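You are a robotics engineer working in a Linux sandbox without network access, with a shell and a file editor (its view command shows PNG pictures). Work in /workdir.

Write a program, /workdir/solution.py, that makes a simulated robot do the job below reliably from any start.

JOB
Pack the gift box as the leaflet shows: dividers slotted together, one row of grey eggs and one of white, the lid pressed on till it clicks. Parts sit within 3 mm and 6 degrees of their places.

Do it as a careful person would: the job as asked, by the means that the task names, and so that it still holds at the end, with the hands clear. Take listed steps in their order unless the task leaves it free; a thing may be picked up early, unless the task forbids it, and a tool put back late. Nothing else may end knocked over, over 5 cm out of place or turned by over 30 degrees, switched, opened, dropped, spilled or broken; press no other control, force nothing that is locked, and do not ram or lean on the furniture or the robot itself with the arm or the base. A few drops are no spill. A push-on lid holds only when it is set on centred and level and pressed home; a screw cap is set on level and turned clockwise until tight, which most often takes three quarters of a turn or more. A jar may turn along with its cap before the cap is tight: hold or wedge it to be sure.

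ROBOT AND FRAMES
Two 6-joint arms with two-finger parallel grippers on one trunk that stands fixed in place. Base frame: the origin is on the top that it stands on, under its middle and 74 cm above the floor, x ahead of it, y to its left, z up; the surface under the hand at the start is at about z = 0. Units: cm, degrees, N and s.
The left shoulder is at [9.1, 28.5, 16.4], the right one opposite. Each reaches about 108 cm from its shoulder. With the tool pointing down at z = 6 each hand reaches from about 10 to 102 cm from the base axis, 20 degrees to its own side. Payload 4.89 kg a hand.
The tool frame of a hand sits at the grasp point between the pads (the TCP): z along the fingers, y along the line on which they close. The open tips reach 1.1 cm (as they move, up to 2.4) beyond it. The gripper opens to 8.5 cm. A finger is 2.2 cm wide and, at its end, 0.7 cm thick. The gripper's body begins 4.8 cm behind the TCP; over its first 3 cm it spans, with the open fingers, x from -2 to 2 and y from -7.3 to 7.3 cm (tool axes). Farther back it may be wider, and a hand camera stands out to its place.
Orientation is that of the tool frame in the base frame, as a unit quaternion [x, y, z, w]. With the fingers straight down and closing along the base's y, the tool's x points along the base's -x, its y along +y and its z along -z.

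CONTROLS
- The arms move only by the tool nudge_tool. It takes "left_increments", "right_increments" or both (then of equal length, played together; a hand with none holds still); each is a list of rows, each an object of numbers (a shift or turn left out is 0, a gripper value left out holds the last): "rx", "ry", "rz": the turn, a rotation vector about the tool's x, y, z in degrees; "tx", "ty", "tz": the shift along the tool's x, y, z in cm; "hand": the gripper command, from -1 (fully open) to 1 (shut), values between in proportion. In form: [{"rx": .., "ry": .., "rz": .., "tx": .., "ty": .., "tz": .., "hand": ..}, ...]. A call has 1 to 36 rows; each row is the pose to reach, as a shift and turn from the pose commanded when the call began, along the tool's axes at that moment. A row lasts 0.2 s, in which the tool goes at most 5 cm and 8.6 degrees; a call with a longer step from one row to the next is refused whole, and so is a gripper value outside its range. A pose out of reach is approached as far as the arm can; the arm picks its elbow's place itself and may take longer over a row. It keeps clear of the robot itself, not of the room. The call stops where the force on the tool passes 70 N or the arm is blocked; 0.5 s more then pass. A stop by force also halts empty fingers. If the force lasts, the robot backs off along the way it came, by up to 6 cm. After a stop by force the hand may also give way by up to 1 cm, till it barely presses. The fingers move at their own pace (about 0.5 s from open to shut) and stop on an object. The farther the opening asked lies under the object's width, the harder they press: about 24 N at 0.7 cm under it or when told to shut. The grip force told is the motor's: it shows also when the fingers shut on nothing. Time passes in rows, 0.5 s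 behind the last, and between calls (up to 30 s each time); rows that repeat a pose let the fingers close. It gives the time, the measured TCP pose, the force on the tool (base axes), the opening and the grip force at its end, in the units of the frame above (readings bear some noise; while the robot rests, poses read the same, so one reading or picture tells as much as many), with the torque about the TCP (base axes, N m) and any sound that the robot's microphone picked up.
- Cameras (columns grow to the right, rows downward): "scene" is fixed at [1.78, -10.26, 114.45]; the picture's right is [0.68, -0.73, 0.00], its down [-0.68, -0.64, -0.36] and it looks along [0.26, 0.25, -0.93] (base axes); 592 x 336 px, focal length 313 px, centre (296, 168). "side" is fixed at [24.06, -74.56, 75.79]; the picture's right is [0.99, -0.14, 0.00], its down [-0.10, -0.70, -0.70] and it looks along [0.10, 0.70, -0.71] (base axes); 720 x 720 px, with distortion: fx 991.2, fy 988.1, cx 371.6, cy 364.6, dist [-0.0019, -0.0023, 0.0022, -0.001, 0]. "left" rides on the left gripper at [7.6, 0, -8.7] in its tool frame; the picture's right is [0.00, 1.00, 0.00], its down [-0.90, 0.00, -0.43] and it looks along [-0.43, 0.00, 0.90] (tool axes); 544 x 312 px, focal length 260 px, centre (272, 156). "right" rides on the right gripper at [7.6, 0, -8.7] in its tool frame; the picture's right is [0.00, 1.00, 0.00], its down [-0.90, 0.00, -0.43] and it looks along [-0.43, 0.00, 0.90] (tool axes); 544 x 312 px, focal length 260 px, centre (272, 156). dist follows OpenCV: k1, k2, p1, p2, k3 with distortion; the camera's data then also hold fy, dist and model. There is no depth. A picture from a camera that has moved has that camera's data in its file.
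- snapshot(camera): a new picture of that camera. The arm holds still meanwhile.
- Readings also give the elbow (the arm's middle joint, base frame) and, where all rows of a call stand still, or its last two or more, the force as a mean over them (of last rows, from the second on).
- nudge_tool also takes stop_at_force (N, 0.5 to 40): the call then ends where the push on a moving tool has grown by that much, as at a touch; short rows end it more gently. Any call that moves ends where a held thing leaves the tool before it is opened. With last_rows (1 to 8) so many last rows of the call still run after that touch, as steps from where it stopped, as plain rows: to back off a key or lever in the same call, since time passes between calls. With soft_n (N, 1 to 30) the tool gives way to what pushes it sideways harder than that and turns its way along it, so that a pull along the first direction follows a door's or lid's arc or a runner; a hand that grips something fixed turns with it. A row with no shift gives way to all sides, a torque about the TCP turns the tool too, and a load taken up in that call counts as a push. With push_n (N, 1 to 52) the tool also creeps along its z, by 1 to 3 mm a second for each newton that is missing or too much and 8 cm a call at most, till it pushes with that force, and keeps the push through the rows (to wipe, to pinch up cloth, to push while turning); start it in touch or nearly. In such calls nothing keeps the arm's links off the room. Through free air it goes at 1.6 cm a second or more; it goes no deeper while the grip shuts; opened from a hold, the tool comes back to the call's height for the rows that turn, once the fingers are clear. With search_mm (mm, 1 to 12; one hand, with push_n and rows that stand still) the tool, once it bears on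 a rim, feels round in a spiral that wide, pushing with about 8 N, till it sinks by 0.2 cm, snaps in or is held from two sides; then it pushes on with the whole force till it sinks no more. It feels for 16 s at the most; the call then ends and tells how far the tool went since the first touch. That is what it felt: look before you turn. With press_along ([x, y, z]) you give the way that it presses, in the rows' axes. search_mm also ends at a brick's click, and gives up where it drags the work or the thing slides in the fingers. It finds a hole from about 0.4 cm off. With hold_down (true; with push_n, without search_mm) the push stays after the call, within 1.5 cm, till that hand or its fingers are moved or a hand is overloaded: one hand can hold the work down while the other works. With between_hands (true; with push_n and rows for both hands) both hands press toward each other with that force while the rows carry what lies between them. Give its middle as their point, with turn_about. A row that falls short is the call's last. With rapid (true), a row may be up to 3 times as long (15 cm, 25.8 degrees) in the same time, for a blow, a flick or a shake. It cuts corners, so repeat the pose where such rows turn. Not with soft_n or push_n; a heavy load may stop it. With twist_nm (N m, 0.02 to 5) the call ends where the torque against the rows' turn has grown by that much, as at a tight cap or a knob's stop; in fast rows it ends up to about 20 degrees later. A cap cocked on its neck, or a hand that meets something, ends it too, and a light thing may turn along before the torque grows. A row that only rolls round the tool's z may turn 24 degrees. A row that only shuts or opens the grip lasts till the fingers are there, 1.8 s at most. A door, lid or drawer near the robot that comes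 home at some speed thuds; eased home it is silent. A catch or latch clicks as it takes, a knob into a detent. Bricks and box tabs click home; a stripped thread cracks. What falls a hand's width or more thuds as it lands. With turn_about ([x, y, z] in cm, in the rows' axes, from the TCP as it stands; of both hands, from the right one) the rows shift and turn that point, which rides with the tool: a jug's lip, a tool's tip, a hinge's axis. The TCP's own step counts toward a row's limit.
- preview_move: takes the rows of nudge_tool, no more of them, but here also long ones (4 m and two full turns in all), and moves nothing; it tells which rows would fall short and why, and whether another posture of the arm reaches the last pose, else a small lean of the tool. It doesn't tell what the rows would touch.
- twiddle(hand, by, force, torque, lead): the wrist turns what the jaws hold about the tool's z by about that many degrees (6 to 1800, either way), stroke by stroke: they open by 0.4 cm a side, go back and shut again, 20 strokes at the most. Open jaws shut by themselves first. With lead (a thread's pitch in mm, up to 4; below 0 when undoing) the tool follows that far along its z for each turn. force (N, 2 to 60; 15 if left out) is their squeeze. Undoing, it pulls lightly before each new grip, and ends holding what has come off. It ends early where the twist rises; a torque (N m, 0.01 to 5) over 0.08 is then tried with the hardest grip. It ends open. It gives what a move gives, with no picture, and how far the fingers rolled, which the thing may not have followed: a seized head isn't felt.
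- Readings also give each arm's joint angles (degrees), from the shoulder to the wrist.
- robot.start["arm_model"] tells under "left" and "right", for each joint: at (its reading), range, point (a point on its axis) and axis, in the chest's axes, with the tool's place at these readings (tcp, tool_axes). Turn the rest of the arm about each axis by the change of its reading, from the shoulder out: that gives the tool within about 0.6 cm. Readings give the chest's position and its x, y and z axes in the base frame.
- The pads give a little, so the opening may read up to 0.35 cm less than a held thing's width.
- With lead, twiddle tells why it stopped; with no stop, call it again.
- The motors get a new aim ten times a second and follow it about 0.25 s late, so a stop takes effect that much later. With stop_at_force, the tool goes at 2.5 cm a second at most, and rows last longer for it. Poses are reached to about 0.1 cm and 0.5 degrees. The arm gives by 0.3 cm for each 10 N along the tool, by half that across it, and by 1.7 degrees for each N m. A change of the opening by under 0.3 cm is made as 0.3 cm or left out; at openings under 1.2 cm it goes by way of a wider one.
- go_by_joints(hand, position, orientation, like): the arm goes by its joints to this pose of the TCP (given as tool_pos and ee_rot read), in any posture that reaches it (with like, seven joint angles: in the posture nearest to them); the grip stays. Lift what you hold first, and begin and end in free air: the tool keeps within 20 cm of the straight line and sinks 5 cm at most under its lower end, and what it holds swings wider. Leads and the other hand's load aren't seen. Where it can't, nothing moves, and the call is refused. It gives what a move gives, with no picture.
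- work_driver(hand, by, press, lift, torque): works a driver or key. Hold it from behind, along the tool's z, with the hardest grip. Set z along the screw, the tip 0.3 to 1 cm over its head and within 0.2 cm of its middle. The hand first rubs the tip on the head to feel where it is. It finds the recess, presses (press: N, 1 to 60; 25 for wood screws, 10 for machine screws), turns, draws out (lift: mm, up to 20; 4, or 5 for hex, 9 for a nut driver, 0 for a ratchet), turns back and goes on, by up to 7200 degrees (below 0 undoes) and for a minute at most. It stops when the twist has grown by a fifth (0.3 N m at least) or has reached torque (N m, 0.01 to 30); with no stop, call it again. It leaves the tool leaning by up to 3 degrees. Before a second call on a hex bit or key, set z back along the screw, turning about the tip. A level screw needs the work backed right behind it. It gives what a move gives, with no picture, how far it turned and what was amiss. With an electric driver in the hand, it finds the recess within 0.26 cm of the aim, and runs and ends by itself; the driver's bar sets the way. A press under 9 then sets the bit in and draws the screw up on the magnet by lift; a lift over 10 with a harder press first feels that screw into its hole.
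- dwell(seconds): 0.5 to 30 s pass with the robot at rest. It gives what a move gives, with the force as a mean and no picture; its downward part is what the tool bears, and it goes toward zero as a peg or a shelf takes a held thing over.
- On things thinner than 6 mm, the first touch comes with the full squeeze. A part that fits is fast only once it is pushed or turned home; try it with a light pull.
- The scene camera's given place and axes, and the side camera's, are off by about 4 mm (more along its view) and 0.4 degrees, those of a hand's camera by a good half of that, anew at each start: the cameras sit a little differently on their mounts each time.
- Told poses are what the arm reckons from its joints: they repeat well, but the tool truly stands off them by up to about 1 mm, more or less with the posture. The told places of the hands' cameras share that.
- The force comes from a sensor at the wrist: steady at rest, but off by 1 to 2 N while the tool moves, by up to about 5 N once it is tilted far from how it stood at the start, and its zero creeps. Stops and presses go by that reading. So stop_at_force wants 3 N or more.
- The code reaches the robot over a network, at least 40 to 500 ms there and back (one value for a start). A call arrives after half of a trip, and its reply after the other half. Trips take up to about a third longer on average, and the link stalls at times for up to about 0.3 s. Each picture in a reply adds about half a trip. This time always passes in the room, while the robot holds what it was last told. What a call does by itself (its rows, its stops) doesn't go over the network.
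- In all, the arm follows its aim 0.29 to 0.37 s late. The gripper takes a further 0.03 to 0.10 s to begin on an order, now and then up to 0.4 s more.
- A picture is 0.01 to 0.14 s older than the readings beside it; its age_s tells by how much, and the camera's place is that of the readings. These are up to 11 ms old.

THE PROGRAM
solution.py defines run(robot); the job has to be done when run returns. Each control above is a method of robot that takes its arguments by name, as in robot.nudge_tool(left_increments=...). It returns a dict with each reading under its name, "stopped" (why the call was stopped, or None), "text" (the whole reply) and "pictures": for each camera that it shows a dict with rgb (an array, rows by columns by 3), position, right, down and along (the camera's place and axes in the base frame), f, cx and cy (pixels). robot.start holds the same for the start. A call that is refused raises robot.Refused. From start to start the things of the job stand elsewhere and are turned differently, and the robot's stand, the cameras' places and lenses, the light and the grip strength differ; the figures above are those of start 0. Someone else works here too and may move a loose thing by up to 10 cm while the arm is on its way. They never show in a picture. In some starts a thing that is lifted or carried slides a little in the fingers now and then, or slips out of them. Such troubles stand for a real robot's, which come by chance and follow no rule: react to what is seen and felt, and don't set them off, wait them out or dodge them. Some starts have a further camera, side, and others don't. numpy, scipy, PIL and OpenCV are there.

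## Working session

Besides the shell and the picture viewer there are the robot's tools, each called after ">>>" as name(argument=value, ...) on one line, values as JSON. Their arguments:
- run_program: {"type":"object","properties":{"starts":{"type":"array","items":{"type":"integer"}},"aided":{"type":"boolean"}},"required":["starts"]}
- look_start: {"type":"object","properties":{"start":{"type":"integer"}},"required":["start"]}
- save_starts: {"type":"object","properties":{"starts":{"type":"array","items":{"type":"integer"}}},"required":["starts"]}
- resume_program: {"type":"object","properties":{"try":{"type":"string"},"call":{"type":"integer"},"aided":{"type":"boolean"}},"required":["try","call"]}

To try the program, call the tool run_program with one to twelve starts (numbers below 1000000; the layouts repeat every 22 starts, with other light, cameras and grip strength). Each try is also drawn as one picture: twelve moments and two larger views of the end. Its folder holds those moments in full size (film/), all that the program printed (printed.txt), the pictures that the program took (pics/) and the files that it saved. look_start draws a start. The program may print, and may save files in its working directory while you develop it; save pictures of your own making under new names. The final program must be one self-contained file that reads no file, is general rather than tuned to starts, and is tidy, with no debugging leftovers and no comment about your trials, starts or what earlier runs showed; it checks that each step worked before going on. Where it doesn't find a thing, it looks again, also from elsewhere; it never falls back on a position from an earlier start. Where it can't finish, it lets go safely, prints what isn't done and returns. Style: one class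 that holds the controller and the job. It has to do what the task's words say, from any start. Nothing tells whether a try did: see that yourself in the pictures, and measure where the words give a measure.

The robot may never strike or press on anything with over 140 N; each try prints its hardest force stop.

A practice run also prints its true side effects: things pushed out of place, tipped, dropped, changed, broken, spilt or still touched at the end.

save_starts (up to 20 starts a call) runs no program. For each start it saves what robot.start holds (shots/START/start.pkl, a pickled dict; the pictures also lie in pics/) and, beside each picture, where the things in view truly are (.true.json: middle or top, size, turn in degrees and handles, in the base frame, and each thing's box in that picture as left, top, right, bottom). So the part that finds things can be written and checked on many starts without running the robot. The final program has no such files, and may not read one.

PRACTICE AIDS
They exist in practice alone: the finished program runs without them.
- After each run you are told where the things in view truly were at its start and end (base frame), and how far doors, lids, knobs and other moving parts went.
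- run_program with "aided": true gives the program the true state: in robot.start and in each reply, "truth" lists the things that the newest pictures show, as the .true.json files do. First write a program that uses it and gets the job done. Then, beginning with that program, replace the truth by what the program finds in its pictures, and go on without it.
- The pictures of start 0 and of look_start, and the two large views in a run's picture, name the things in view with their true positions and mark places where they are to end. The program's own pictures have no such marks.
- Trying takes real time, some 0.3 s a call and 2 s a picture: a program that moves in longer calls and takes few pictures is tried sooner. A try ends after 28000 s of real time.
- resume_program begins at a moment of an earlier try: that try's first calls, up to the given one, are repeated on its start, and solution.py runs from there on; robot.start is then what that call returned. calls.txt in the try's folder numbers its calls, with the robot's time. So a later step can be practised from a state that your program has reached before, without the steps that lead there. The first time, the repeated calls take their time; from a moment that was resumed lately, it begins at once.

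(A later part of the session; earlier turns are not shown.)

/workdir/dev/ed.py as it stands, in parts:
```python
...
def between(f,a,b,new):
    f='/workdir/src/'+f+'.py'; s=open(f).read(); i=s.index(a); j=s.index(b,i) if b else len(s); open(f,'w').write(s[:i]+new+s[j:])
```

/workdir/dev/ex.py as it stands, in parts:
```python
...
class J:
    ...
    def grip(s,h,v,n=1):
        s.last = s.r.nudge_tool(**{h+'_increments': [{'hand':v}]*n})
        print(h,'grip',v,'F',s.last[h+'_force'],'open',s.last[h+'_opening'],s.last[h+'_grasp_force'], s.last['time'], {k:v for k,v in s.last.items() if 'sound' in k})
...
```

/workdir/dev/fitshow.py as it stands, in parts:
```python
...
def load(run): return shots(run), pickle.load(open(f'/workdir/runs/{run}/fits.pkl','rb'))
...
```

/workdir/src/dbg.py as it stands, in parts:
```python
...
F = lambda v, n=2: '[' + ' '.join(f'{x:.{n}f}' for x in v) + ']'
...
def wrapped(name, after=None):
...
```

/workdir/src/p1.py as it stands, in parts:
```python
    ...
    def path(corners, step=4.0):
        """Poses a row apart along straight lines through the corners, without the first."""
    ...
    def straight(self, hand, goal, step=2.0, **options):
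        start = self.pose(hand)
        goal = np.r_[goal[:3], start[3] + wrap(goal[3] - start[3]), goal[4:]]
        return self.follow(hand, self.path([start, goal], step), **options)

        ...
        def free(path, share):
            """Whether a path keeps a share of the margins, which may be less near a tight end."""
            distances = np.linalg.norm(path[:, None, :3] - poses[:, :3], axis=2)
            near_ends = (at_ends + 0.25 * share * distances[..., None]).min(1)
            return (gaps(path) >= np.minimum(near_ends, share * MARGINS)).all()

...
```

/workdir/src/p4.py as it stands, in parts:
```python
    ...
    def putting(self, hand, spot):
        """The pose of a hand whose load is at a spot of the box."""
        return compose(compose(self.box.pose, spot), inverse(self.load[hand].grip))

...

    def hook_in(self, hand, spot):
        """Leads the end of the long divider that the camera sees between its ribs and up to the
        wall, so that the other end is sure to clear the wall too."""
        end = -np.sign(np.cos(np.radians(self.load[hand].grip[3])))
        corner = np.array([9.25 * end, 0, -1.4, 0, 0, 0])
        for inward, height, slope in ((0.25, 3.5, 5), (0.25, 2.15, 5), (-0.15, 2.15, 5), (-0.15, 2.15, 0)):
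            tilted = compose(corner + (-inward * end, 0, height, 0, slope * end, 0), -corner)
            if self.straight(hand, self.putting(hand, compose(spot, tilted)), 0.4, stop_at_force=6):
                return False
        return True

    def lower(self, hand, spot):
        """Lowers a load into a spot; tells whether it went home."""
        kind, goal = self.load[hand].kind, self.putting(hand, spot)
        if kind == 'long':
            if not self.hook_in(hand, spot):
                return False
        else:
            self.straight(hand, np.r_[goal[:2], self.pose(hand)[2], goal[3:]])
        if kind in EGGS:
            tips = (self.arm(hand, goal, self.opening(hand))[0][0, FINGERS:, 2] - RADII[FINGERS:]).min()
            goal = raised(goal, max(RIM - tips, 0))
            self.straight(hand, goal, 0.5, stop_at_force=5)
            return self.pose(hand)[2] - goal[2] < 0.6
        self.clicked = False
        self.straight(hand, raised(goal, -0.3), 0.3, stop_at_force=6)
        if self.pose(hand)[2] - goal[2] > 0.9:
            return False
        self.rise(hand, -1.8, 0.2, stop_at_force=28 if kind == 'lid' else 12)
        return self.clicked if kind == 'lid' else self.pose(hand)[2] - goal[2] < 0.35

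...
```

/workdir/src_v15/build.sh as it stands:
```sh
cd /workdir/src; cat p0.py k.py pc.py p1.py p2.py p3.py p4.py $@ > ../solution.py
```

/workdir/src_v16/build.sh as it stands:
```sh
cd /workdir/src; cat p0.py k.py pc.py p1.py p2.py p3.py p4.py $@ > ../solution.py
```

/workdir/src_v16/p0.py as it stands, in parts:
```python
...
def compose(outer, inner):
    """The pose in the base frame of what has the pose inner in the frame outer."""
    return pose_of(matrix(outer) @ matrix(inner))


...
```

```bash
cd /workdir; cat src/p2.py
```

```text
    # ------------------------------------------------------------------ seeing

    def look(self, hand):
        """A picture from a hand's camera, balanced so that the work top is grey."""
        shot = self.robot.snapshot(camera=hand)['pictures'][hand]
        rgb = shot['rgb'].astype(np.float32)
        picture = SimpleNamespace(hand=hand, pose=self.pose(hand), f=shot['f'],
                                  centre=np.array([shot['cx'], shot['cy']]) - 0.5)
        rows, columns = np.indices(rgb.shape[:2])
        flat = (np.dstack([columns, rows]) - picture.centre) / picture.f
        picture.rays = unit(np.dstack([flat, np.ones(rows.shape)])).astype(np.float32)
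        picture.seen = ~self.robot_mask(picture)
        colours = cv2.blur(rgb, (5, 5))[picture.seen][::7]
        colours = colours[(colours.min(1) > 50) & (colours.max(1) < 245)]
        tints = np.log(colours / colours[:, 1:2])
        for radius in (0.2, 0.12, 0.08, 0.05)[0 if picture.pose[2] > 30 else 2:]:
            near = np.linalg.norm(tints - self.tint[hand], axis=1) < radius
            if near.sum() > 2000:
                self.tint[hand] = np.median(tints[near], axis=0)
        picture.rgb = (rgb / np.exp(self.tint[hand])).astype(np.float32)
        return picture

    def camera(self, picture):
        return matrix(picture.pose) @ self.mount[picture.hand]

    def project(self, picture, points):
        """Pixels and depths of points given in the base frame."""
        local = carry(np.linalg.inv(self.camera(picture)), points)
        depth = np.maximum(local[..., 2], 0.5)
        return local[..., :2] / depth[..., None] * picture.f + picture.centre, depth

    def on_level(self, picture, height):
        """For each pixel, the point where its ray comes down to a height."""
        camera = self.camera(picture)
        rays = picture.rays @ camera[:3, :3].T
        return camera[:3, 3] + rays * (camera[2, 3] - height) / np.maximum(-rays[..., 2:], 0.01)

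    def share(self, picture, points, mask):
        """The share of some points that a picture shows within a mask."""
        pixels = self.project(picture, points)[0].astype(np.float32)
        return cv2.remap(mask.astype(np.uint8), pixels[None], None, cv2.INTER_NEAREST).mean()

    def cover(self, picture, points):
        """The pixels within the outline of some points."""
        mask = np.zeros(picture.rays.shape[:2], np.uint8)
        cv2.fillConvexPoly(mask, cv2.convexHull(self.project(picture, points)[0].round().astype(np.int32)), 1)
        return mask > 0

    def robot_mask(self, picture):
        """The pixels in which the robot hides the work top."""
        hand, other = picture.hand, OTHER[picture.hand]
        post = np.r_[np.linspace((-11, 0, 8.6), (6, 0, 8.6), 6), np.linspace((0, 0, 3), (-16, 0, 74), 20)]
        centres = np.r_[self.arm(hand, picture.pose)[0][0, :WRIST - 4], post,
                        self.arm(other, self.pose(other), self.opening(other))[0][0]]
        radii = np.r_[RADII[:WRIST - 4], [3.5] * len(post), RADII] * 1.1
        centres = carry(np.linalg.inv(self.camera(picture)), centres)
        limit = np.sqrt(np.maximum((centres ** 2).sum(1) - radii ** 2, 1))
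        coarse = (picture.rays[1::2, 1::2] @ (centres.T / limit).astype(np.float32)).max(-1) > 1
        mask = cv2.resize(coarse.astype(np.uint8), picture.rays.shape[1::-1]) > 0
        half, tip = self.opening(hand) / 2, tip_length(self.opening(hand))
        pad = [(half - 0.1, -tip - 0.15), (half + 1.0, -tip - 0.15), (half + 1.7, 2.5 - tip), (half - 0.1, 4.5 - tip)]
        link = [(half - 0.2, 3.8 - tip), (half + 2.3, 3.7 - tip), (half / 2 + 4.2, 5.3), (0.8, 6.0)]
        for side in (-1, 1):
            for outline, depth in ((pad, 1.2), (link, 1.5)):
                corners = [(x, side * y, z) for x in (-depth, depth) for y, z in outline]
                mask |= self.cover(picture, carry(matrix(picture.pose), np.array(corners)))
        return mask

    @staticmethod
    def hues(rgb):
        """Redness and yellowness: the logarithms of red over green and of green over blue."""
        logs = np.log(np.maximum(rgb, 0) + 6)
        return logs[..., 0] - logs[..., 1], logs[..., 1] - logs[..., 2]

    def coloured(self, kind, rgb):
        """Whether colours are those of a kind of thing."""
        red, yellow = self.hues(rgb)
        if kind in DIVIDERS:
            return (yellow > 0.13) & (yellow - red > 0.05)
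        if kind == 'box':
            return (red > 0.33) & (yellow < 0.03)
        if kind == 'lid':
            return (red > 0.45) | (red + yellow > 0.7)
        if kind == 'grey':
            return (red < -0.11) & (yellow < 0.03)
        return (np.abs(red + 0.03) < 0.07) & (yellow < (-0.07 if kind == 'leaflet' else -0.04))

    @staticmethod
    def outline(kind, eye):
        """Points on a thing's outline as seen from an eye, with outward normals, in its frame."""
        if kind in EGGS:
            axis = eye / EGG
            first = unit(np.cross(axis, (0.3, 1, 0.1)))
            ring = CIRCLE[:, :1] * first + CIRCLE[:, 1:2] * unit(np.cross(axis, first))
            points = axis / (axis @ axis) + ring * np.sqrt(1 - 1 / (axis @ axis))
            return np.array([points * EGG, unit(points / EGG)])
        samples = []
        for middle, half in np.array(SHAPES[kind]):
            visible = np.sign(eye - middle) * (np.abs(eye - middle) > half)
            for along, first, second in ((0, 1, 2), (1, 2, 0), (2, 0, 1)):
                for signs in ((-1, -1), (-1, 1), (1, -1), (1, 1)):
                    if (visible[first] == signs[0]) != (visible[second] == signs[1]):
                        corner, tangent = np.zeros(3), np.eye(3)[along]
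                        corner[[first, second]] = signs
                        reach = max(half[along] - 0.3, 0.05)
                        samples += [(middle + corner * half + t * tangent, tangent, corner)
                                    for t in np.linspace(-reach, reach, int(reach * 6) + 4)]
        if kind == 'lid':
            samples += [((x, 0, 3.85) + 1.56 * out, (-out[1], out[0], 0), out) for x in (-6.79, 6.79) for out in CIRCLE]
        points, tangents, outward = np.array(samples).transpose(1, 0, 2)
        normals = unit(np.cross(points - eye, tangents))
        normals *= np.sign((normals * outward).sum(1, keepdims=True))
        rays = points + 0.01 * normals - eye + 1e-9
        free = np.ones(len(points), bool)
        for middle, half in np.array(SHAPES[kind]):
            low, high = (middle - half - eye) / rays, (middle + half - eye) / rays
            free &= np.minimum(low, high).max(1) > np.maximum(low, high).min(1)
        return np.array([points[free], normals[free]])

    @staticmethod
    def exposed(kind, frames, points):
        """Which points of a thing are sure to show: a standing divider may have its foot in a slot."""
        standing = (np.abs(frames[..., 2, 2:3]) > UPRIGHT) & (kind in DIVIDERS)
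        return ~standing | (carry(frames, points)[..., 2] > np.minimum(frames[..., 2, 3:] - 0.7, SUNK))

    def edges(self, picture, kind, pixels, directions, span):
        """Looks for a thing's edge up to span pixels to either side of where it is expected.
        Gives the offsets, how clear each edge is, and which places were in view."""
        steps = np.arange(-span - 2.5, span + 2.6, 0.5)
        grid = (pixels[:, None] + directions[:, None] * steps[:, None]).astype(np.float32)
        sideways = np.float32(directions[:, None, ::-1] * (1, -1))
        profile = sum(cv2.remap(picture.rgb, grid + k * sideways, None, cv2.INTER_CUBIC) for k in (-1, 0, 1)) / 3
        seen = cv2.remap(picture.seen.astype(np.uint8), grid, None, cv2.INTER_NEAREST) > 0
        change, (red, yellow) = profile[:, 3:-7] - profile[:, 7:-3], self.hues(profile)
        if kind in EGGS:
            strength = np.linalg.norm(2 * change - change.mean(2, keepdims=True), axis=2)
            strength = np.where(red[:, 9:-1] > 0.15, change @ (-0.4, 1.4, 1.4), strength)
            strength *= 80 / (profile.mean((1, 2))[:, None] + 30) * np.where(red[:, :-10] < 0.1, 1, 0.2)
        elif kind in DIVIDERS:
            strength = change @ (-0.3, 1.3, -1) * ((yellow > 0.09) & (yellow - red > -0.15))[:, 2:-8]
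            strength *= ~self.coloured(kind, profile[:, 10:])
        else:
            strength = change @ (0.6, -0.6, 0) * (red[:, :-10] > 0.2)
            strength *= red[:, 10:] < np.maximum(0.45 * red[:, :-10], 0.15)
        before, peak, after = strength[:, :-2], strength[:, 1:-1], strength[:, 2:]
        merit = peak * ((peak >= before) & (peak > after) & (peak > 3) & seen[:, 1:-11] & seen[:, 11:-1])
        offsets = steps[6:-6] + 0.25 * (before - after) / np.minimum(before - 2 * peak + after, -1e-6)
        best = np.arange(len(peak)), (np.sqrt(merit) * np.exp(-0.5 * (steps[6:-6] / span) ** 2)).argmax(1)
        in_view = seen[:, len(steps) // 2 - 5] & seen[:, len(steps) // 2 + 5]
        return offsets[best].clip(-span, span), np.minimum(merit[best] / 10, 1), in_view

    def fit(self, pictures, kind, pose, freedom, reach=0.6, start=np.zeros(6), camera_freedom=0.0):
        """Moves a thing until its outline lies on the edges within reach in some pictures. Freedom
        is how far each figure of its pose may be off, with x along its heading. Gives its pose, the
        share of its outline that was met, and its move in units of the freedom; start is a first
        guess at that move. With camera_freedom the camera's mount is corrected as well."""
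        scale = np.r_[freedom[:3], np.radians(freedom[:2:-1]), camera_freedom * np.repeat([1, 0.02], 3)]
        axes, tilt = matrix((*pose[:4], 0, 0)) @ twist(start * scale[:6]), matrix((0, 0, 0, 0, *pose[4:]))
        moved, support = np.r_[start, np.zeros(6)], 0.0
        distance = min(apart(self.camera(picture)[:3, 3], pose) for picture in pictures)
        for span in np.r_[np.geomspace(np.clip(reach * pictures[0].f / distance, 3, 24), 2, 6).round(), 2]:
            found = []
            for picture in pictures:
                to_camera = np.linalg.inv(self.camera(picture)) @ axes
                outline = self.outline(kind, np.linalg.inv(to_camera @ tilt)[:3, 3])
                points, normals = outline[:, self.exposed(kind, axes @ tilt, outline[0])] @ tilt[:3, :3].T
                local, turned = carry(to_camera, points), normals @ to_camera[:3, :3].T
                pixels, depth = self.project(picture, carry(axes, points))
                gain = picture.f / depth / np.linalg.norm(turned[:, :2], axis=1)
                rows = np.c_[normals, np.cross(points, normals), -turned, -np.cross(local, turned)]
                edges = self.edges(picture, kind, pixels, unit(turned[:, :2]), span)
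                found.append((rows * gain[:, None] * scale, *edges))
            rows, offsets, clarity, in_view = map(np.concatenate, zip(*found))
            step = np.zeros(12)
            for tolerance in (0.5 * span, 0.25 * span, 0.2 * span):
                weights = clarity / (1 + ((offsets - rows @ step) / tolerance) ** 2) ** 2 / (0.15 * span + 0.3) ** 2
                step = np.linalg.solve(rows.T * weights @ rows + np.eye(12), rows.T * weights @ offsets - moved)
            moved += step
            met = (clarity * in_view) @ (np.abs(offsets - rows @ step) < 0.9)
            support = met / max(in_view.sum(), 0.3 * len(rows) / len(pictures))
            axes = axes @ twist(step[:6] * scale[:6])
            self.mount[pictures[0].hand] = self.mount[pictures[0].hand] @ twist(step[6:] * scale[6:])
        return SimpleNamespace(pose=pose_of(axes @ tilt), support=support, move=moved[:6])

    def best_fit(self, pictures, kind, pose, freedom):
        """As fit, but tries again and again from other starts. Of fits that are about as good,
        the one with the smaller move is taken."""
        def merit(fit):
            return fit.support - 0.02 * np.minimum(fit.move ** 2, 6).sum()

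        reach = min(3 * max(freedom[:2]), 1.2)
        best = self.fit(pictures, kind, pose, freedom, reach)
        for k in range(1, 12):
            if merit(best) < 0.95:
                start = 2 * (k * np.sqrt([2, 3, 7, 13, 11, 5]) % 1) - 1 + k % 2 * best.move
                trial = self.fit(pictures, kind, pose, freedom, reach * (1, 0.4, 0.65)[k % 3], start)
                best = max(best, trial, key=merit)
        return best

    def off_leaflet(self, picture):
        """The pixels in which the work top shows, and neither the robot nor the leaflet."""
        x, y, _ = self.on_level(picture, 2.5).transpose(2, 0, 1)
        mask = picture.seen & (x > AREA[0] - BEHIND * (self.surveys > 1)) & (x < AREA[1]) & (np.abs(y) < AREA[2])
        if self.leaflet is None:
            return mask
        sheet = matrix(compose(self.leaflet.pose, (0, 0, 0, 0, -54, 0)))
        to_sheet = np.linalg.inv(sheet) @ self.camera(picture)
        rays = picture.rays @ to_sheet[:3, :3].T
        reach = -to_sheet[2, 3] / (rays[..., 2] + 1e-9)
        up, side = (to_sheet[axis, 3] + reach * rays[..., axis] for axis in (0, 1))
        return mask & ~((reach > 0) & (up > 0.5) & (up < 35) & (np.abs(side) < 22))

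    def search(self, pictures, kind, masks):
        """The pose at which a thing covers its colour best within masks of some pictures, found by
        breeding random poses, and its misfit in cm."""
        inner, outer = PROBES[kind]
        fields, seeds = [], []
        for picture, mask in zip(pictures, masks):
            colour = self.coloured(kind, cv2.GaussianBlur(picture.rgb, (0, 0), 0.8)) & picture.seen
            colour = cv2.morphologyEx(colour.astype(np.uint8), cv2.MORPH_OPEN, np.ones((2, 2)))
            field = cv2.distanceTransform(1 - colour, cv2.DIST_L2, 3) - cv2.distanceTransform(colour, cv2.DIST_L2, 3)
            fields.append(np.where(mask, np.minimum(field, 999), np.nan).astype(np.float32))
            seeds.append(self.on_level(picture, inner[:, 2].mean() + RESTING[kind])[(colour > 0) & mask])
        seeds = np.concatenate(seeds)
        if len(seeds) < 30:
            return None, np.inf
        poses = np.c_[self.random.choice(seeds, 4000)[:, :2], np.tile((RESTING[kind], 0, 0, 0), (4000, 1))]
        spread = np.array(UNKNOWN[kind], float)
        for round_ in range(16):
            changed = np.arange(len(poses)) >= 60 * (round_ > 0)
            poses = poses + self.random.normal(size=poses.shape) * spread * changed[:, None]
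            frames, cap = matrix(poses), max(3 * 0.75 ** round_, 0.5)
            points, exposed = carry(frames, np.r_[inner, outer]), self.exposed(kind, frames, np.r_[inner, outer])
            misfit = np.maximum(-0.1 - points[:, :len(inner), 2].min(1), 0)
            for picture, field in zip(pictures, fields):
                pixels, depth = self.project(picture, points)
                away = cv2.remap(field, pixels.astype(np.float32), None, cv2.INTER_NEAREST, borderValue=np.nan)
                away = np.where(exposed, away * depth / picture.f, 0)
                misfit = misfit + np.nan_to_num(away[:, :len(inner)].clip(0, cap), nan=0.4 * cap).mean(1)
                misfit = misfit + np.nan_to_num((-away[:, len(inner):]).clip(0, cap), nan=0.1 * cap).mean(1)
            order = np.argsort(misfit)[:60]
            poses = np.tile(poses[order], (15, 1))
            spread = np.minimum(spread, (3, 3, 1.5, 30, 15, 50)) * 0.8
        return poses[0], misfit[order[0]] / len(pictures)

    def eggs_in(self, picture, kind):
        """Fits of the eggs of a kind that a picture shows whole."""
        camera = self.camera(picture)[:3, 3]
        x, y = np.meshgrid(*[np.arange(c - 1.1 * camera[2], c + 1.1 * camera[2], 0.4) for c in camera[:2]])
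        points = np.dstack([x, y, np.full(x.shape, 2.4)])
        pixels = self.project(picture, points)[0].astype(np.float32)
        top = cv2.remap(cv2.GaussianBlur(picture.rgb, (0, 0), 1), pixels, None, cv2.INTER_LINEAR)
        free = cv2.remap(self.off_leaflet(picture).astype(np.float32), pixels, None, cv2.INTER_NEAREST)
        radius = np.hypot(*np.mgrid[-11:12, -11:12]) * 0.4

        def mean(values, zone):
            kernel = zone / zone.sum()
            return cv2.filter2D(values * free, -1, kernel) / (cv2.filter2D(free, -1, kernel) + 0.02)

        red, yellow = self.hues(top)
        if kind == 'grey':
            feature = -6 * red.clip(-0.2, 0)
        else:
            feature = np.log(top[..., 2] + 6) - 2 * yellow.clip(-0.15, 0.05)
        contrast = mean(feature, radius < 1.8) - mean(feature, (radius > 3.2) & (radius < 4.4))
        contrast *= (mean(self.coloured(kind, top).astype(np.float32), radius < 1.6) > 0.6) * free
        peaks = np.argwhere((contrast > 0.42) & (contrast == cv2.dilate(contrast, np.ones((9, 9)))))
        peaks = sorted(map(tuple, peaks), key=lambda peak: -contrast[peak])[:8]
        fits = [self.best_fit([picture], kind, np.r_[points[peak], 0, 0, 0], UNKNOWN[kind]) for peak in peaks]
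        return [fit for fit in fits if fit.support > 0.7
                and self.share(picture, fit.pose[:3] + 2.3 * CIRCLE, picture.seen) > 0.8
                and self.share(picture, fit.pose[:3] + 1.3 * CIRCLE, self.coloured(kind, picture.rgb)) > 0.5]
```

```bash
cd /workdir; cat src/p1.py; cat dev/tj.py; head -3 dev/fin/a.txt; ls runs | tail -8
```

```text
    # ------------------------------------------------------------------ moving

    def pose(self, hand):
        frame = np.eye(4)
        frame[:3, :3] = Rotation.from_quat(self.reading[hand + '_ee_rot']).as_matrix() * TO_TOOL
        frame[:3, 3] = self.reading[hand + '_tool_pos']
        return pose_of(frame)

    def opening(self, hand):
        return self.reading[hand + '_opening']

    def nudge(self, hand, rows, **options):
        self.reading = self.robot.nudge_tool(**{hand + '_increments': rows}, **options)
        self.clicked |= any(word in self.reading.get('heard', '') for word in ('snap', 'click'))
        return self.reading['stopped']

    def set_grip(self, hand, opening):
        self.nudge(hand, [{'hand': 1 - 2 * opening / WIDEST}])

    def rows(self, hand, path):
        """Rows that take the hand from where it is through the poses of a path."""
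        steps = np.linalg.inv(matrix(self.pose(hand))) @ matrix(path)
        turns = Rotation.from_matrix(steps[:, :3, :3]).as_rotvec(degrees=True)
        values = np.c_[steps[:, :3, 3] * TO_TOOL, turns * TO_TOOL]
        return [dict(zip(('tx', 'ty', 'tz', 'rx', 'ry', 'rz'), row)) for row in values.tolist()]

    @staticmethod
    def path(corners, step=4.0):
        """Poses a row apart along straight lines through the corners, without the first."""
        legs = []
        for start, end in zip(corners, corners[1:]):
            way = end - start
            count = int(max(np.linalg.norm(way[:3]) / step, np.abs(way[3:]).sum() / 8)) + 1
            legs.append(start + way * np.arange(1, count + 1)[:, None] / count)
        return np.concatenate(legs)

    def follow(self, hand, path, **options):
        """Moves along a path and comes to rest; tells whether the force stopped it."""
        while len(path):
            turned = np.cumsum(np.abs(np.diff(path[:, 3:], axis=0, prepend=path[:1, 3:])).sum(1))
            count = min(34, int((turned < 160).sum()))
            rows = self.rows(hand, path[:count])
            stopped = self.nudge(hand, rows + rows[-1:] * 2, **options)
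            if self.load[hand] and self.opening(hand) < self.load[hand].width / 2:
                lost, self.load[hand] = self.load[hand], None
                raise RuntimeError(f'the {NAMES[lost.kind]} slipped out of the {hand} hand')
            if stopped:
                return True
            if np.linalg.norm(self.pose(hand)[:3] - path[count - 1, :3]) > 2.5:
                self.caution = min(self.caution + 0.7, 2.8)
                raise RuntimeError(f'the {hand} arm fell short')
            path = path[count:]
        return False

    def straight(self, hand, goal, step=2.0, **options):
        start = self.pose(hand)
        goal = np.r_[goal[:3], start[3] + wrap(goal[3] - start[3]), goal[4:]]
        return self.follow(hand, self.path([start, goal], step), **options)

    def rise(self, hand, height, step=2.0, **options):
        return self.straight(hand, raised(self.pose(hand), height), step, **options)

    def withdraw(self, hand, distance):
        """Draws a hand up; where its arm has no room for that, it goes back along its fingers."""
        start = self.pose(hand)
        paths = [self.path([start, raised(start, up), raised(backed(start, distance - up), up)], 2)
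                 for up in (distance, 3, 0)]
        room = [self.own_room(hand, path, self.opening(hand), self.load[hand]).min() for path in paths]
        self.follow(hand, paths[np.argmax(np.minimum(room, 1))])

    # ---------------------------------------------------------------- planning

    def arm(self, hand, poses, opening=WIDEST):
        """Sphere centres of an arm for poses of its hand, whether its joints allow each
        pose, and the bearing of its first joint."""
        frames = matrix(np.atleast_2d(poses))
        ahead, across, up, tcp = frames[:, :3].transpose(2, 0, 1)
        base = self.base[hand] + 0 * tcp
        wrist = tcp + 24.2 * up
        offset = wrist - base
        reach = np.hypot(offset[:, 0], offset[:, 1])
        bearing = (np.arctan2(offset[:, 1], offset[:, 0])
                   + OUTWARD[hand] * np.arcsin(13.4 / np.maximum(reach, 13.4)))
        out = np.c_[np.cos(bearing), np.sin(bearing), 0 * bearing]
        vertical = np.array([0, 0, 1.0])
        left = np.cross(vertical, out)
        inward = -OUTWARD[hand] * left
        link = unit(np.cross(left, up))
        bend = wrist - 10 * link
        far, high = ((bend - base) * out).sum(1), (bend - base)[:, 2]
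        fold = np.arccos(np.clip((far ** 2 + high ** 2 - 42.5 ** 2 - 39.2 ** 2) / (2 * 42.5 * 39.2), -1, 1))
        lean = np.arctan2(far, high) - np.arctan2(39.2 * np.sin(fold), 42.5 + 39.2 * np.cos(fold))
        elbow = base + 42.5 * (np.sin(lean)[:, None] * out + np.cos(lean)[:, None] * vertical)
        spin = np.arctan2((np.cross(link, ahead) * up).sum(1), (link * ahead).sum(1))
        bearing, fold, spin = np.degrees([bearing, fold, spin])
        allowed = (reach > 16) & (fold > 14) & (fold < 158) & (np.abs(bearing) < 167) & (np.abs(spin) < 171)
        knuckle = (2.9 + opening / 4) * across
        ends = ((base - 16.4 * vertical, base + 2 * vertical), (base, base + 15 * inward),
                (base + 13.8 * inward, elbow + 13.8 * inward), (elbow + 14 * inward, elbow + 2 * inward),
                (elbow + 0.7 * inward, bend - 12.7 * inward), (bend - 12.7 * inward, bend),
                (bend - 2 * link, wrist), (wrist + 2 * up, tcp + 10 * up),
                (tcp + 6.3 * up - knuckle, tcp + 6.3 * up + knuckle),
                (tcp + 11 * up - 4 * ahead, tcp + 10 * up - 8 * ahead))
        parts = [np.linspace(a, b, count, axis=1) for (a, b), (_, count) in zip(ends, CHAINS)]
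        for side in (-1, 1):
            finger = np.c_[FINGER[:, 1], side * (opening / 2 + FINGER[:, 2]), FINGER[:, 0] - tip_length(opening)]
            parts.append(carry(frames, finger))
        return np.concatenate(parts, 1), allowed, bearing

    def spheres(self, hand, poses, opening, load):
        """As arm, with the spheres of a load (its kind and its pose in the hand) and the radii."""
        centres, allowed, _ = self.arm(hand, poses, opening)
        if load is None:
            return centres, RADII, allowed
        middle, half, rounding = BLOCKS[load.kind][0]
        radius = half[2] + rounding
        spans = [np.linspace(-1, 1, int(h / radius) + 2) * max(h + rounding - radius, 0) for h in half[:2]]
        grid = np.unique([(x, y, middle[2]) for x in spans[0] for y in spans[1]], axis=0)
        points = carry(matrix(np.atleast_2d(poses)) @ matrix(load.grip), grid)
        return np.concatenate([centres, points], 1), np.r_[RADII, [radius] * len(grid)], allowed

    @staticmethod
    def blocks(things):
        return [(compose(t.pose, middle), half, rounding) for t in things for middle, half, rounding in BLOCKS[t.kind]]

    def own_gaps(self, hand, poses, opening, load, floor):
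        """For each pose, the room to spare between an arm and itself, what stands fixed and a floor."""
        centres, radii, allowed = self.spheres(hand, poses, opening, load)
        fixed = [*ROOM, *(self.blocks([self.leaflet]) if self.leaflet else [UNSEEN])]
        folds = [sphere_gaps(centres[:, outer], radii[outer], centres[:, inner], radii[inner]) - margin
                 for outer, inner, margin in FOLDS]
        return np.array([np.where(allowed, np.min(folds, 0), -99),
                         block_gaps(centres[:, TRUNK:], radii[TRUNK:], fixed),
                         (centres[:, TRUNK:, 2] - radii[TRUNK:]).min(1) - floor])

    def own_room(self, hand, poses, opening, load=None, floor=-9.0):
        return self.own_gaps(hand, poses, opening, load, floor).min(0)

    def shared_room(self, hand, poses, opening, load, other_pose):
        """The room to spare between an arm and the other arm, for each pose."""
        other = OTHER[hand]
        centres, radii, _ = self.spheres(hand, poses, opening, load)
        others, other_radii, _ = self.spheres(other, other_pose, self.opening(other), self.load[other])
        return sphere_gaps(centres[:, 8:], radii[8:], others, other_radii) - 3.2 - self.caution

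    def rests(self, hand):
        """High poses in which an arm can wait, the usual one first."""
        bearings = OUTWARD[hand] * np.array([50, 80, 110, 140, 164, 15])
        frames = np.array([(*self.base[hand][:2], 40, bearing, 0, 0) for bearing in bearings])
        return compose(frames, (42, -13.4 * OUTWARD[hand], 0, 0, 0, 0))

    def route(self, hand, goal, other_pose):
        """A free path from the hand's pose to a goal, or None. The corners of the ways tried are
        given by distance and bearing from the arm's base, so that long legs swing about it."""
        def cartesian(corners):
            place = corners[:, 0] * np.exp(1j * np.radians(corners[:, 1]))
            return np.c_[self.base[hand][:2] + np.c_[place.real, place.imag], corners[:, 2:]]

        def unwound(corners):
            bearing = self.arm(hand, cartesian(corners))[2]
            return np.c_[corners[:, :3], bearing + wrap(corners[:, 3] - bearing), corners[:, 4:]]

        def gaps(poses):
            state = self.opening(hand), self.load[hand]
            return np.c_[self.own_gaps(hand, poses, *state, FREE_HEIGHT).T,
                         self.shared_room(hand, poses, *state, other_pose)]

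        def free(path, share):
            """Whether a path keeps a share of the margins, which may be less near a tight end."""
            distances = np.linalg.norm(path[:, None, :3] - poses[:, :3], axis=2)
            near_ends = (at_ends + 0.25 * share * distances[..., None]).min(1)
            return (gaps(path) >= np.minimum(near_ends, share * MARGINS)).all()

        poses = np.array([self.pose(hand), goal])
        at_ends, low = np.maximum(gaps(poses), -7) - 0.4, poses[:, 2].min()
        x, y = (poses[:, :2] - self.base[hand][:2]).T
        start, end = ends = unwound(np.c_[np.hypot(x, y), np.degrees(np.arctan2(y, x)), poses[:, 2:]])
        noise = np.random.default_rng(0).normal(size=(400, 6)) * np.linspace(0.1, 1.5, 400)[:, None]
        vias = ends.mean(0) + noise * (20, 25, 10, 70, 10, 0)
        vias[:, [0, 2]] = np.abs(vias[:, [0, 2]] - (20, low)) + (20, low)
        vias = unwound(vias)
        vias = vias[(gaps(cartesian(vias)) > 0.4 * MARGINS).all(1)]
        heights = low + 4, ends[:, 2].max(), ends[:, 2].max() + 6, 38
        ways = [[], *[[via] for via in vias[:20]]]
        ways += [[raised(corner, max(height - corner[2], 0)) for corner in ends] for height in heights]
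        ways += [[via] for via in vias[20:]] + list(zip(vias, vias[::-1]))
        for share, way in product((1, 0.4), ways):
            legs = zip([start, *way], [*way, end])
            corners = [np.linspace(a, b, int(abs(b[1] - a[1]) / 25) + 1, endpoint=False) for a, b in legs]
            path = self.path(cartesian(np.vstack([*corners, end])))
            if free(path, share):
                return path
        return None

    def reach(self, hand, goal, then=()):
        """Takes a hand to a goal in free air, if there is a way. An empty other hand makes room
        for that and for the poses that follow."""
        other, poses = OTHER[hand], np.array([self.pose(hand), goal, *then])
        places = [self.pose(other), *([] if self.load[other] else self.rests(other))]
        room = np.minimum([self.shared_room(hand, poses, self.opening(hand), self.load[hand], place)
                           for place in places], 2.5)
        room[0, 0] = 2.5
        for index in sorted(np.flatnonzero(room[:, 1:].min(1) > -0.7), key=lambda index: -room[index].min()):
            path = self.route(hand, goal, places[index])
            aside = self.route(other, places[index], self.pose(hand)) if index and path is not None else []
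            if path is not None and aside is not None:
                if self.follow(other, aside) or self.follow(hand, path):
                    raise RuntimeError('an arm was stopped on its way')
                return True
        return False

    def travel(self, hand, goal, then=()):
        if not self.reach(hand, goal, then):
            raise RuntimeError(f'there is no free way for the {hand} arm')

"""usage: one line per run: name; box x y yaw; long x y z yaw; short..; short..; 3 grey; 3 white; lid"""
import sys, numpy as np
w=lambda a,p:(a+p/2)%p-p/2
for line in sys.stdin:
    if not line.strip(): continue
    name,*parts=line.split(';'); P=[list(map(float,p.split())) for p in parts]
    bx,by,ba=P[0]; c,s=np.cos(np.radians(ba)),np.sin(np.radians(ba)); out=[]; rows={'g':set(),'w':set()}; worst=[0,0]
    for k,(x,y,z,a) in zip('lssgggwwwL',P[1:]):
        u,v=c*(x-bx)+s*(y-by),-s*(x-bx)+c*(y-by)
        if k=='l': sp=[(0,0,1.8)];t=0
        elif k=='s': sp=[(3.13,0,1.8),(-3.13,0,1.8)];t=90
        elif k=='L': sp=[(0,0,5.1)];t=0
        else: sp=[(i*6.26,j*2.62,2.65) for i in(-1,0,1) for j in(-1,1)];t=0; rows[k].add(np.sign(v))
        d=min(np.linalg.norm(np.subtract((u,v,z),q)) for q in sp); e=abs(w(a-ba-t,180))
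        worst=np.maximum(worst,(d,e)); out.append(f'{k}{d:.2f}/{e:.0f}')
    print(name,*out,'rows ok' if len(rows['g'])==len(rows['w'])==1 and rows['g']!=rows['w'] else 'ROWS BAD','worst %.2f %.0f'%tuple(worst))
100; 29.5 10.7 153; 29.6 10.8 1.8 -27; 32.3 9.3 1.8 -117; 26.8 12.2 1.8 -115; 28.3 8.3 2.7 -27; 33.7 5.6 2.7 154; 22.8 11.2 2.7 153; 30.7 13.0 2.7 149; 25.3 16.0 2.7 -28; 36.2 10.3 2.7 152; 29.5 10.7 5.1 -27
101; 27.2 5.4 -88; 27.2 5.4 1.8 -88; 27.3 2.2 1.8 -178; 27.1 8.5 1.8 -178; 29.9 5.6 2.7 92; 29.6 11.7 2.7 92; 30.2 -0.9 2.7 -92; 24.8 -0.9 2.7 92; 24.3 11.4 2.7 -88; 24.5 5.3 2.7 91; 27.2 5.4 5.1 -88
102; 35.0 2.3 101; 35.1 2.4 1.8 -79; 34.4 5.5 1.8 7; 35.7 -0.7 1.8 11; 36.5 9.0 2.7 -77; 38.9 -3.2 2.7 101; 37.6 2.8 2.7 102; 32.5 1.8 2.7 104; 33.6 -4.3 2.7 99; 31.1 8.0 2.7 -79; 35.0 2.3 5.1 -79
028_start106
028_start111
028_start113
029_start111
029_start113
030_start111
030_start26
030_start66
```

```bash
cd /workdir; cp -r src src_v17; python3 - <<'E'
import sys; sys.path.insert(0,'dev')
from ed import *
between('src/p4.py', '    def hook_in(self, hand, spot):', '    def lower(self, hand, spot):', '''    def hook_in(self, hand, spot):
        """Leads the end of the long divider that the camera sees between its ribs and up to the
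        wall, so that the other end clears the wall too; tells whether it then hangs free."""
        end = -np.sign(np.cos(np.radians(self.load[hand].grip[3])))
        corner, borne = np.array([9.25 * end, 0, -1.4, 0, 0, 0]), []
        for inward, height, slope in ((0.35, 3.5, 5), (0.35, 2.15, 5), (-0.35, 2.15, 5), (-0.35, 2.15, 0)):
            tilted = compose(corner + (-inward * end, 0, height, 0, slope * end, 0), -corner)
            if self.straight(hand, self.putting(hand, compose(spot, tilted)), 0.4, stop_at_force=6):
                return False
            borne.append(self.reading[hand + '_force'][2])
        return borne[-1] - borne[0] < 2

''')
E
cat dev/ed.py; grep -n "def hook_in" -A16 src/p4.py; cat >> src/dbg.py <<'E'
wrapped('hook_in', lambda s, r, h, spot: f'{r} force {F(s.reading[h + "_force"])}')
E
sh src/build.sh dbg.py; python3 -c "import solution"; cat dev/lg.sh; cat dev/judge.py | head -40
```

```text
def sub(f,a,b):
    f='/workdir/src/'+f+'.py'; s=open(f).read(); assert s.count(a)==1,(f,a,s.count(a)); open(f,'w').write(s.replace(a,b))
def between(f,a,b,new):
    f='/workdir/src/'+f+'.py'; s=open(f).read(); i=s.index(a); j=s.index(b,i) if b else len(s); open(f,'w').write(s[:i]+new+s[j:])
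160:    def hook_in(self, hand, spot):
161-        """Leads the end of the long divider that the camera sees between its ribs and up to the
162-        wall, so that the other end is sure to clear the wall too."""
163-        end = -np.sign(np.cos(np.radians(self.load[hand].grip[3])))
164-        corner = np.array([9.25 * end, 0, -1.4, 0, 0, 0])
165-        for inward, height, slope in ((0.25, 3.5, 5), (0.25, 2.15, 5), (-0.15, 2.15, 5), (-0.15, 2.15, 0)):
166-            tilted = compose(corner + (-inward * end, 0, height, 0, slope * end, 0), -corner)
167-            if self.straight(hand, self.putting(hand, compose(spot, tilted)), 0.4, stop_at_force=6):
168-                return False
169-        return True
170-
171-    def lower(self, hand, spot):
172-        """Lowers a load into a spot; tells whether it went home."""
173-        kind, goal = self.load[hand].kind, self.putting(hand, spot)
174-        if kind == 'long':
175-            if not self.hook_in(hand, spot):
176-                return False
for r in "$@"; do echo "#### $r"; grep -E "SETBACK|SHORT|misfit [a-z]+ (0.[6-9]|[1-9i])|lower False| NO [01]|hand_over|thud" /workdir/runs/$r/log.txt | grep -v "take_stock lid" | sed 's/ cpu [0-9]*$//; s/  */ /g' | cut -c1-${W:-170}; done
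import sys; sys.path.insert(0,'/workdir/dev')
from offline import *
for run in sys.argv[1:]:
    sh=shots(run); T=[t for t in map(S.true_thing,sh[-1]['reading']['truth']) if t]; b=[t for t in T if t.kind=='box'][0]; out=[]
    for t in T:
        if t.kind in('box','leaflet'): continue
        best=min((S.relative(S.compose(S.compose(b.pose,f),s),t.pose) for k,s in S.SPOTS if k==t.kind for f in (np.zeros(6),S.HALF_TURN)),key=lambda e:np.linalg.norm(e[:3]))
        out.append(f"{t.kind[0]}{np.linalg.norm(best[:3]):.2f}/{abs(S.wrap(best[3],180)):.0f}")
    print(run,len(out),*out)Traceback (most recent call last):
  File "<stdin>", line 3, in <module>
  File "/workdir/dev/ed.py", line 4, in between
    f='/workdir/src/'+f+'.py'; s=open(f).read(); i=s.index(a); j=s.index(b,i) if b else len(s); open(f,'w').write(s[:i]+new+s[j:])
                                 ~~~~^^^
FileNotFoundError: [Errno 2] No such file or directory: '/workdir/src/src/p4.py.py'
```

```bash
cd /workdir; python3 - <<'E'
import sys; sys.path.insert(0,'dev')
from ed import *
between('p4', '    def hook_in(self, hand, spot):', '    def lower(self, hand, spot):', '''    def hook_in(self, hand, spot):
        """Leads the end of the long divider that the camera sees between its ribs and up to the
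        wall, so that the other end clears the wall too; tells whether it then hangs free."""
        end = -np.sign(np.cos(np.radians(self.load[hand].grip[3])))
        corner, borne = np.array([9.25 * end, 0, -1.4, 0, 0, 0]), []
        for inward, height, slope in ((0.35, 3.5, 5), (0.35, 2.15, 5), (-0.35, 2.15, 5), (-0.35, 2.15, 0)):
            tilted = compose(corner + (-inward * end, 0, height, 0, slope * end, 0), -corner)
            if self.straight(hand, self.putting(hand, compose(spot, tilted)), 0.4, stop_at_force=6):
                return False
            borne.append(self.reading[hand + '_force'][2])
        return borne[-1] - borne[0] < 2

''')
E
grep -n "def hook_in" -A14 src/p4.py; tail -3 src/dbg.py; sh src/build.sh dbg.py; python3 -c "import solution"; grep -h HOOK runs/030_*/log.txt | cut -c1-200 | head -32
```

```text
160:    def hook_in(self, hand, spot):
161-        """Leads the end of the long divider that the camera sees between its ribs and up to the
162-        wall, so that the other end clears the wall too; tells whether it then hangs free."""
163-        end = -np.sign(np.cos(np.radians(self.load[hand].grip[3])))
164-        corner, borne = np.array([9.25 * end, 0, -1.4, 0, 0, 0]), []
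165-        for inward, height, slope in ((0.35, 3.5, 5), (0.35, 2.15, 5), (-0.35, 2.15, 5), (-0.35, 2.15, 0)):
166-            tilted = compose(corner + (-inward * end, 0, height, 0, slope * end, 0), -corner)
167-            if self.straight(hand, self.putting(hand, compose(spot, tilted)), 0.4, stop_at_force=6):
168-                return False
169-            borne.append(self.reading[hand + '_force'][2])
170-        return borne[-1] - borne[0] < 2
171-
172-    def lower(self, hand, spot):
173-        """Lowers a load into a spot; tells whether it went home."""
174-        kind, goal = self.load[hand].kind, self.putting(hand, spot)
    finally: pickle.dump(p.shots, open('shots.pkl', 'wb')); pickle.dump(p.fits, open('fits.pkl', 'wb'))
wrapped('skew_into', lambda s, r, p, spot: f'{r:.1f} true ' + ' '.join(s.true_off(k, q) for k, q in SPOTS[1:3]))
wrapped('hook_in', lambda s, r, h, spot: f'{r} force {F(s.reading[h + "_force"])}')
 192.4 c70 p28 HOOK 0.35 tilt 3 seen 0.4 fx [0.4 0.1 0.4 0.0] fz [-0.5 0.1 -1.0 -0.2] ty [0.04 0.01 0.03 -0.06] False
 217.3 c88 p37 HOOK 0.15 tilt 3 seen -0.1 fx [0.2 0.2 0.9 -0.2] fz [-1.0 -0.1 0.0 -0.3] ty [0.02 0.03 0.07 -0.02] False
 238.9 c103 p44 HOOK 0.0 tilt 4 seen 0.9 fx [-0.2 0.4 0.5 -0.4] fz [-0.8 -0.5 -0.1 -0.3] ty [-0.04 0.05 0.01 -0.07] False
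 263.5 c121 p53 HOOK -0.1 tilt 4 seen 1.3 fx [0.1 0.1 0.4 -0.2] fz [-0.3 -0.5 -0.2 -0.5] ty [0.00 0.00 0.02 -0.04] False
 288.1 c139 p62 HOOK -0.2 tilt 4 seen -2.0 fx [0.2 -0.0 -0.3 -1.9] fz [-0.2 -0.2 -0.5 4.5] ty [0.01 -0.01 -0.07 -0.46] False
 312.8 c157 p71 HOOK 0.35 tilt 3 seen 0.5 fx [0.1 0.1 0.3 0.3] fz [-0.9 -0.3 -0.8 0.2] ty [-0.01 -0.01 -0.01 0.04] False
 337.6 c175 p80 HOOK 0.15 tilt 4 seen 1.1 fx [-0.0 -0.2 0.3 -0.1] fz [-0.8 -0.2 -1.0 -0.1] ty [-0.01 -0.04 0.04 -0.03] False
 363.0 c193 p89 HOOK 0.0 tilt 4 seen 0.1 fx [0.3 0.1 0.4 -0.1] fz [-1.1 -0.3 0.0 0.1] ty [0.03 0.01 -0.03 -0.02] False
 388.3 c211 p98 HOOK -0.1 tilt 3 seen 0.2 fx [0.2 0.4 0.5 -0.0] fz [-0.8 -0.1 -0.2 0.2] ty [0.02 0.04 0.06 -0.02] False
 413.2 c229 p107 HOOK 0.35 tilt 4 seen 0.2 fx [-0.2 -0.1 0.6 -0.3] fz [-0.5 0.1 -0.9 0.1] ty [-0.04 -0.05 0.03 -0.05] False
 163.4 c68 p26 HOOK 0.35 tilt 0 seen -0.5 fx [0.1 0.4 0.3 -0.4] fz [-0.5 -0.2 -0.1 0.1] ty [0.01 0.06 0.04 -0.07] False
 180.9 c83 p33 HOOK 0.15 tilt 0 seen -0.0 fx [0.1 0.2 0.6 -0.1] fz [-0.1 0.3 -0.1 0.1] ty [0.01 0.04 0.05 -0.03] False
 198.0 c98 p40 HOOK 0.0 tilt 1 seen 0.0 fx [0.3 0.2 -0.0 0.1] fz [0.2 -0.5 0.0 0.0] ty [0.02 0.01 -0.03 -0.01] False
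 215.3 c113 p47 HOOK -0.1 tilt 1 seen -0.3 fx [-0.4 0.1 -0.6 -0.9] fz [-0.3 0.2 0.1 0.6] ty [-0.05 -0.02 -0.11 -0.10] False
 232.8 c128 p54 HOOK -0.2 tilt 3 seen 0.5 fx [0.1 0.3 -0.1 -1.9] fz [-0.1 0.3 -0.2 3.6] ty [0.02 0.04 -0.03 -0.46] False
 250.2 c143 p61 HOOK 0.35 tilt 1 seen 0.3 fx [-0.2 -0.5 -0.3 -0.5] fz [-0.5 -0.4 -0.1 -0.1] ty [-0.04 -0.09 -0.07 -0.08] False
 267.6 c158 p68 HOOK 0.15 tilt 1 seen 0.2 fx [-0.2 0.2 0.8 -0.2] fz [-0.2 0.3 -0.0 0.4] ty [-0.04 0.01 0.07 -0.02] False
 284.8 c173 p75 HOOK 0.0 tilt 1 seen -0.4 fx [-0.6 -0.4 0.4 0.1] fz [-0.4 -0.1 -0.3 0.1] ty [-0.08 -0.07 0.01 0.00] False
 301.7 c188 p82 HOOK -0.1 tilt 1 seen -0.0 fx [-0.5 -0.0 0.2 -0.3] fz [-0.7 -0.1 -0.3 0.4] ty [-0.09 -0.02 0.01 -0.05] False
 319.2 c203 p89 HOOK 0.35 tilt 1 seen -0.4 fx [0.3 -0.2 -0.2 -0.3] fz [-0.6 0.1 0.0 0.3] ty [0.04 -0.04 -0.04 -0.05] False
 173.9 c70 p26 HOOK 0.35 tilt 0 seen 0.2 fx [-0.3 -0.2 0.4 0.1] fz [-0.5 0.4 -0.1 0.3] ty [-0.03 0.00 0.06 -0.05] False
 209.1 c88 p33 HOOK 0.15 tilt 2 seen -0.0 fx [0.2 0.5 0.5 0.2] fz [-0.4 0.1 0.4 0.3] ty [0.04 0.08 0.09 0.06] False
 243.9 c106 p40 HOOK 0.0 tilt 3 seen 0.1 fx [0.3 0.2 0.2 0.3] fz [-0.5 -0.3 -0.1 -0.0] ty [0.05 0.04 0.04 0.07] False
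 279.0 c124 p47 HOOK -0.1 tilt 2 seen -0.3 fx [0.1 0.1 0.4 0.5] fz [-0.3 0.2 -0.3 -0.6] ty [0.03 0.01 0.07 0.07] False
 313.9 c142 p54 HOOK -0.2 tilt 3 seen -1.4 fx [0.0 0.4 0.4 -1.2] fz [-0.8 -0.1 -0.2 3.4] ty [0.00 0.07 0.06 -0.33] False
 332.8 c157 p61 HOOK 0.35 tilt 2 seen -0.3 fx [0.3 0.6 0.9 0.2] fz [-0.8 -0.2 -0.2 -0.2] ty [0.05 0.09 0.08 0.10] False
 368.0 c175 p68 HOOK 0.15 tilt 3 seen 0.1 fx [0.0 0.0 1.5 0.6] fz [-0.5 -0.3 -0.7 -0.8] ty [0.01 0.01 0.18 0.09] False
 402.9 c193 p75 HOOK 0.0 tilt 2 seen 0.0 fx [0.5 0.2 0.6 0.4] fz [-0.9 -0.6 -0.5 -0.5] ty [0.10 0.07 0.04 0.08] False
 420.9 c208 p82 HOOK -0.1 tilt 3 seen 0.1 fx [0.3 0.1 0.4 -0.1] fz [-1.0 -0.3 -0.6 -0.4] ty [0.04 0.02 0.06 0.05] False
 439.7 c223 p89 HOOK 0.35 tilt 2 seen -0.2 fx [0.4 0.3 0.7 0.3] fz [-0.9 -0.3 -0.4 -0.6] ty [0.06 0.06 0.11 0.05] False
```

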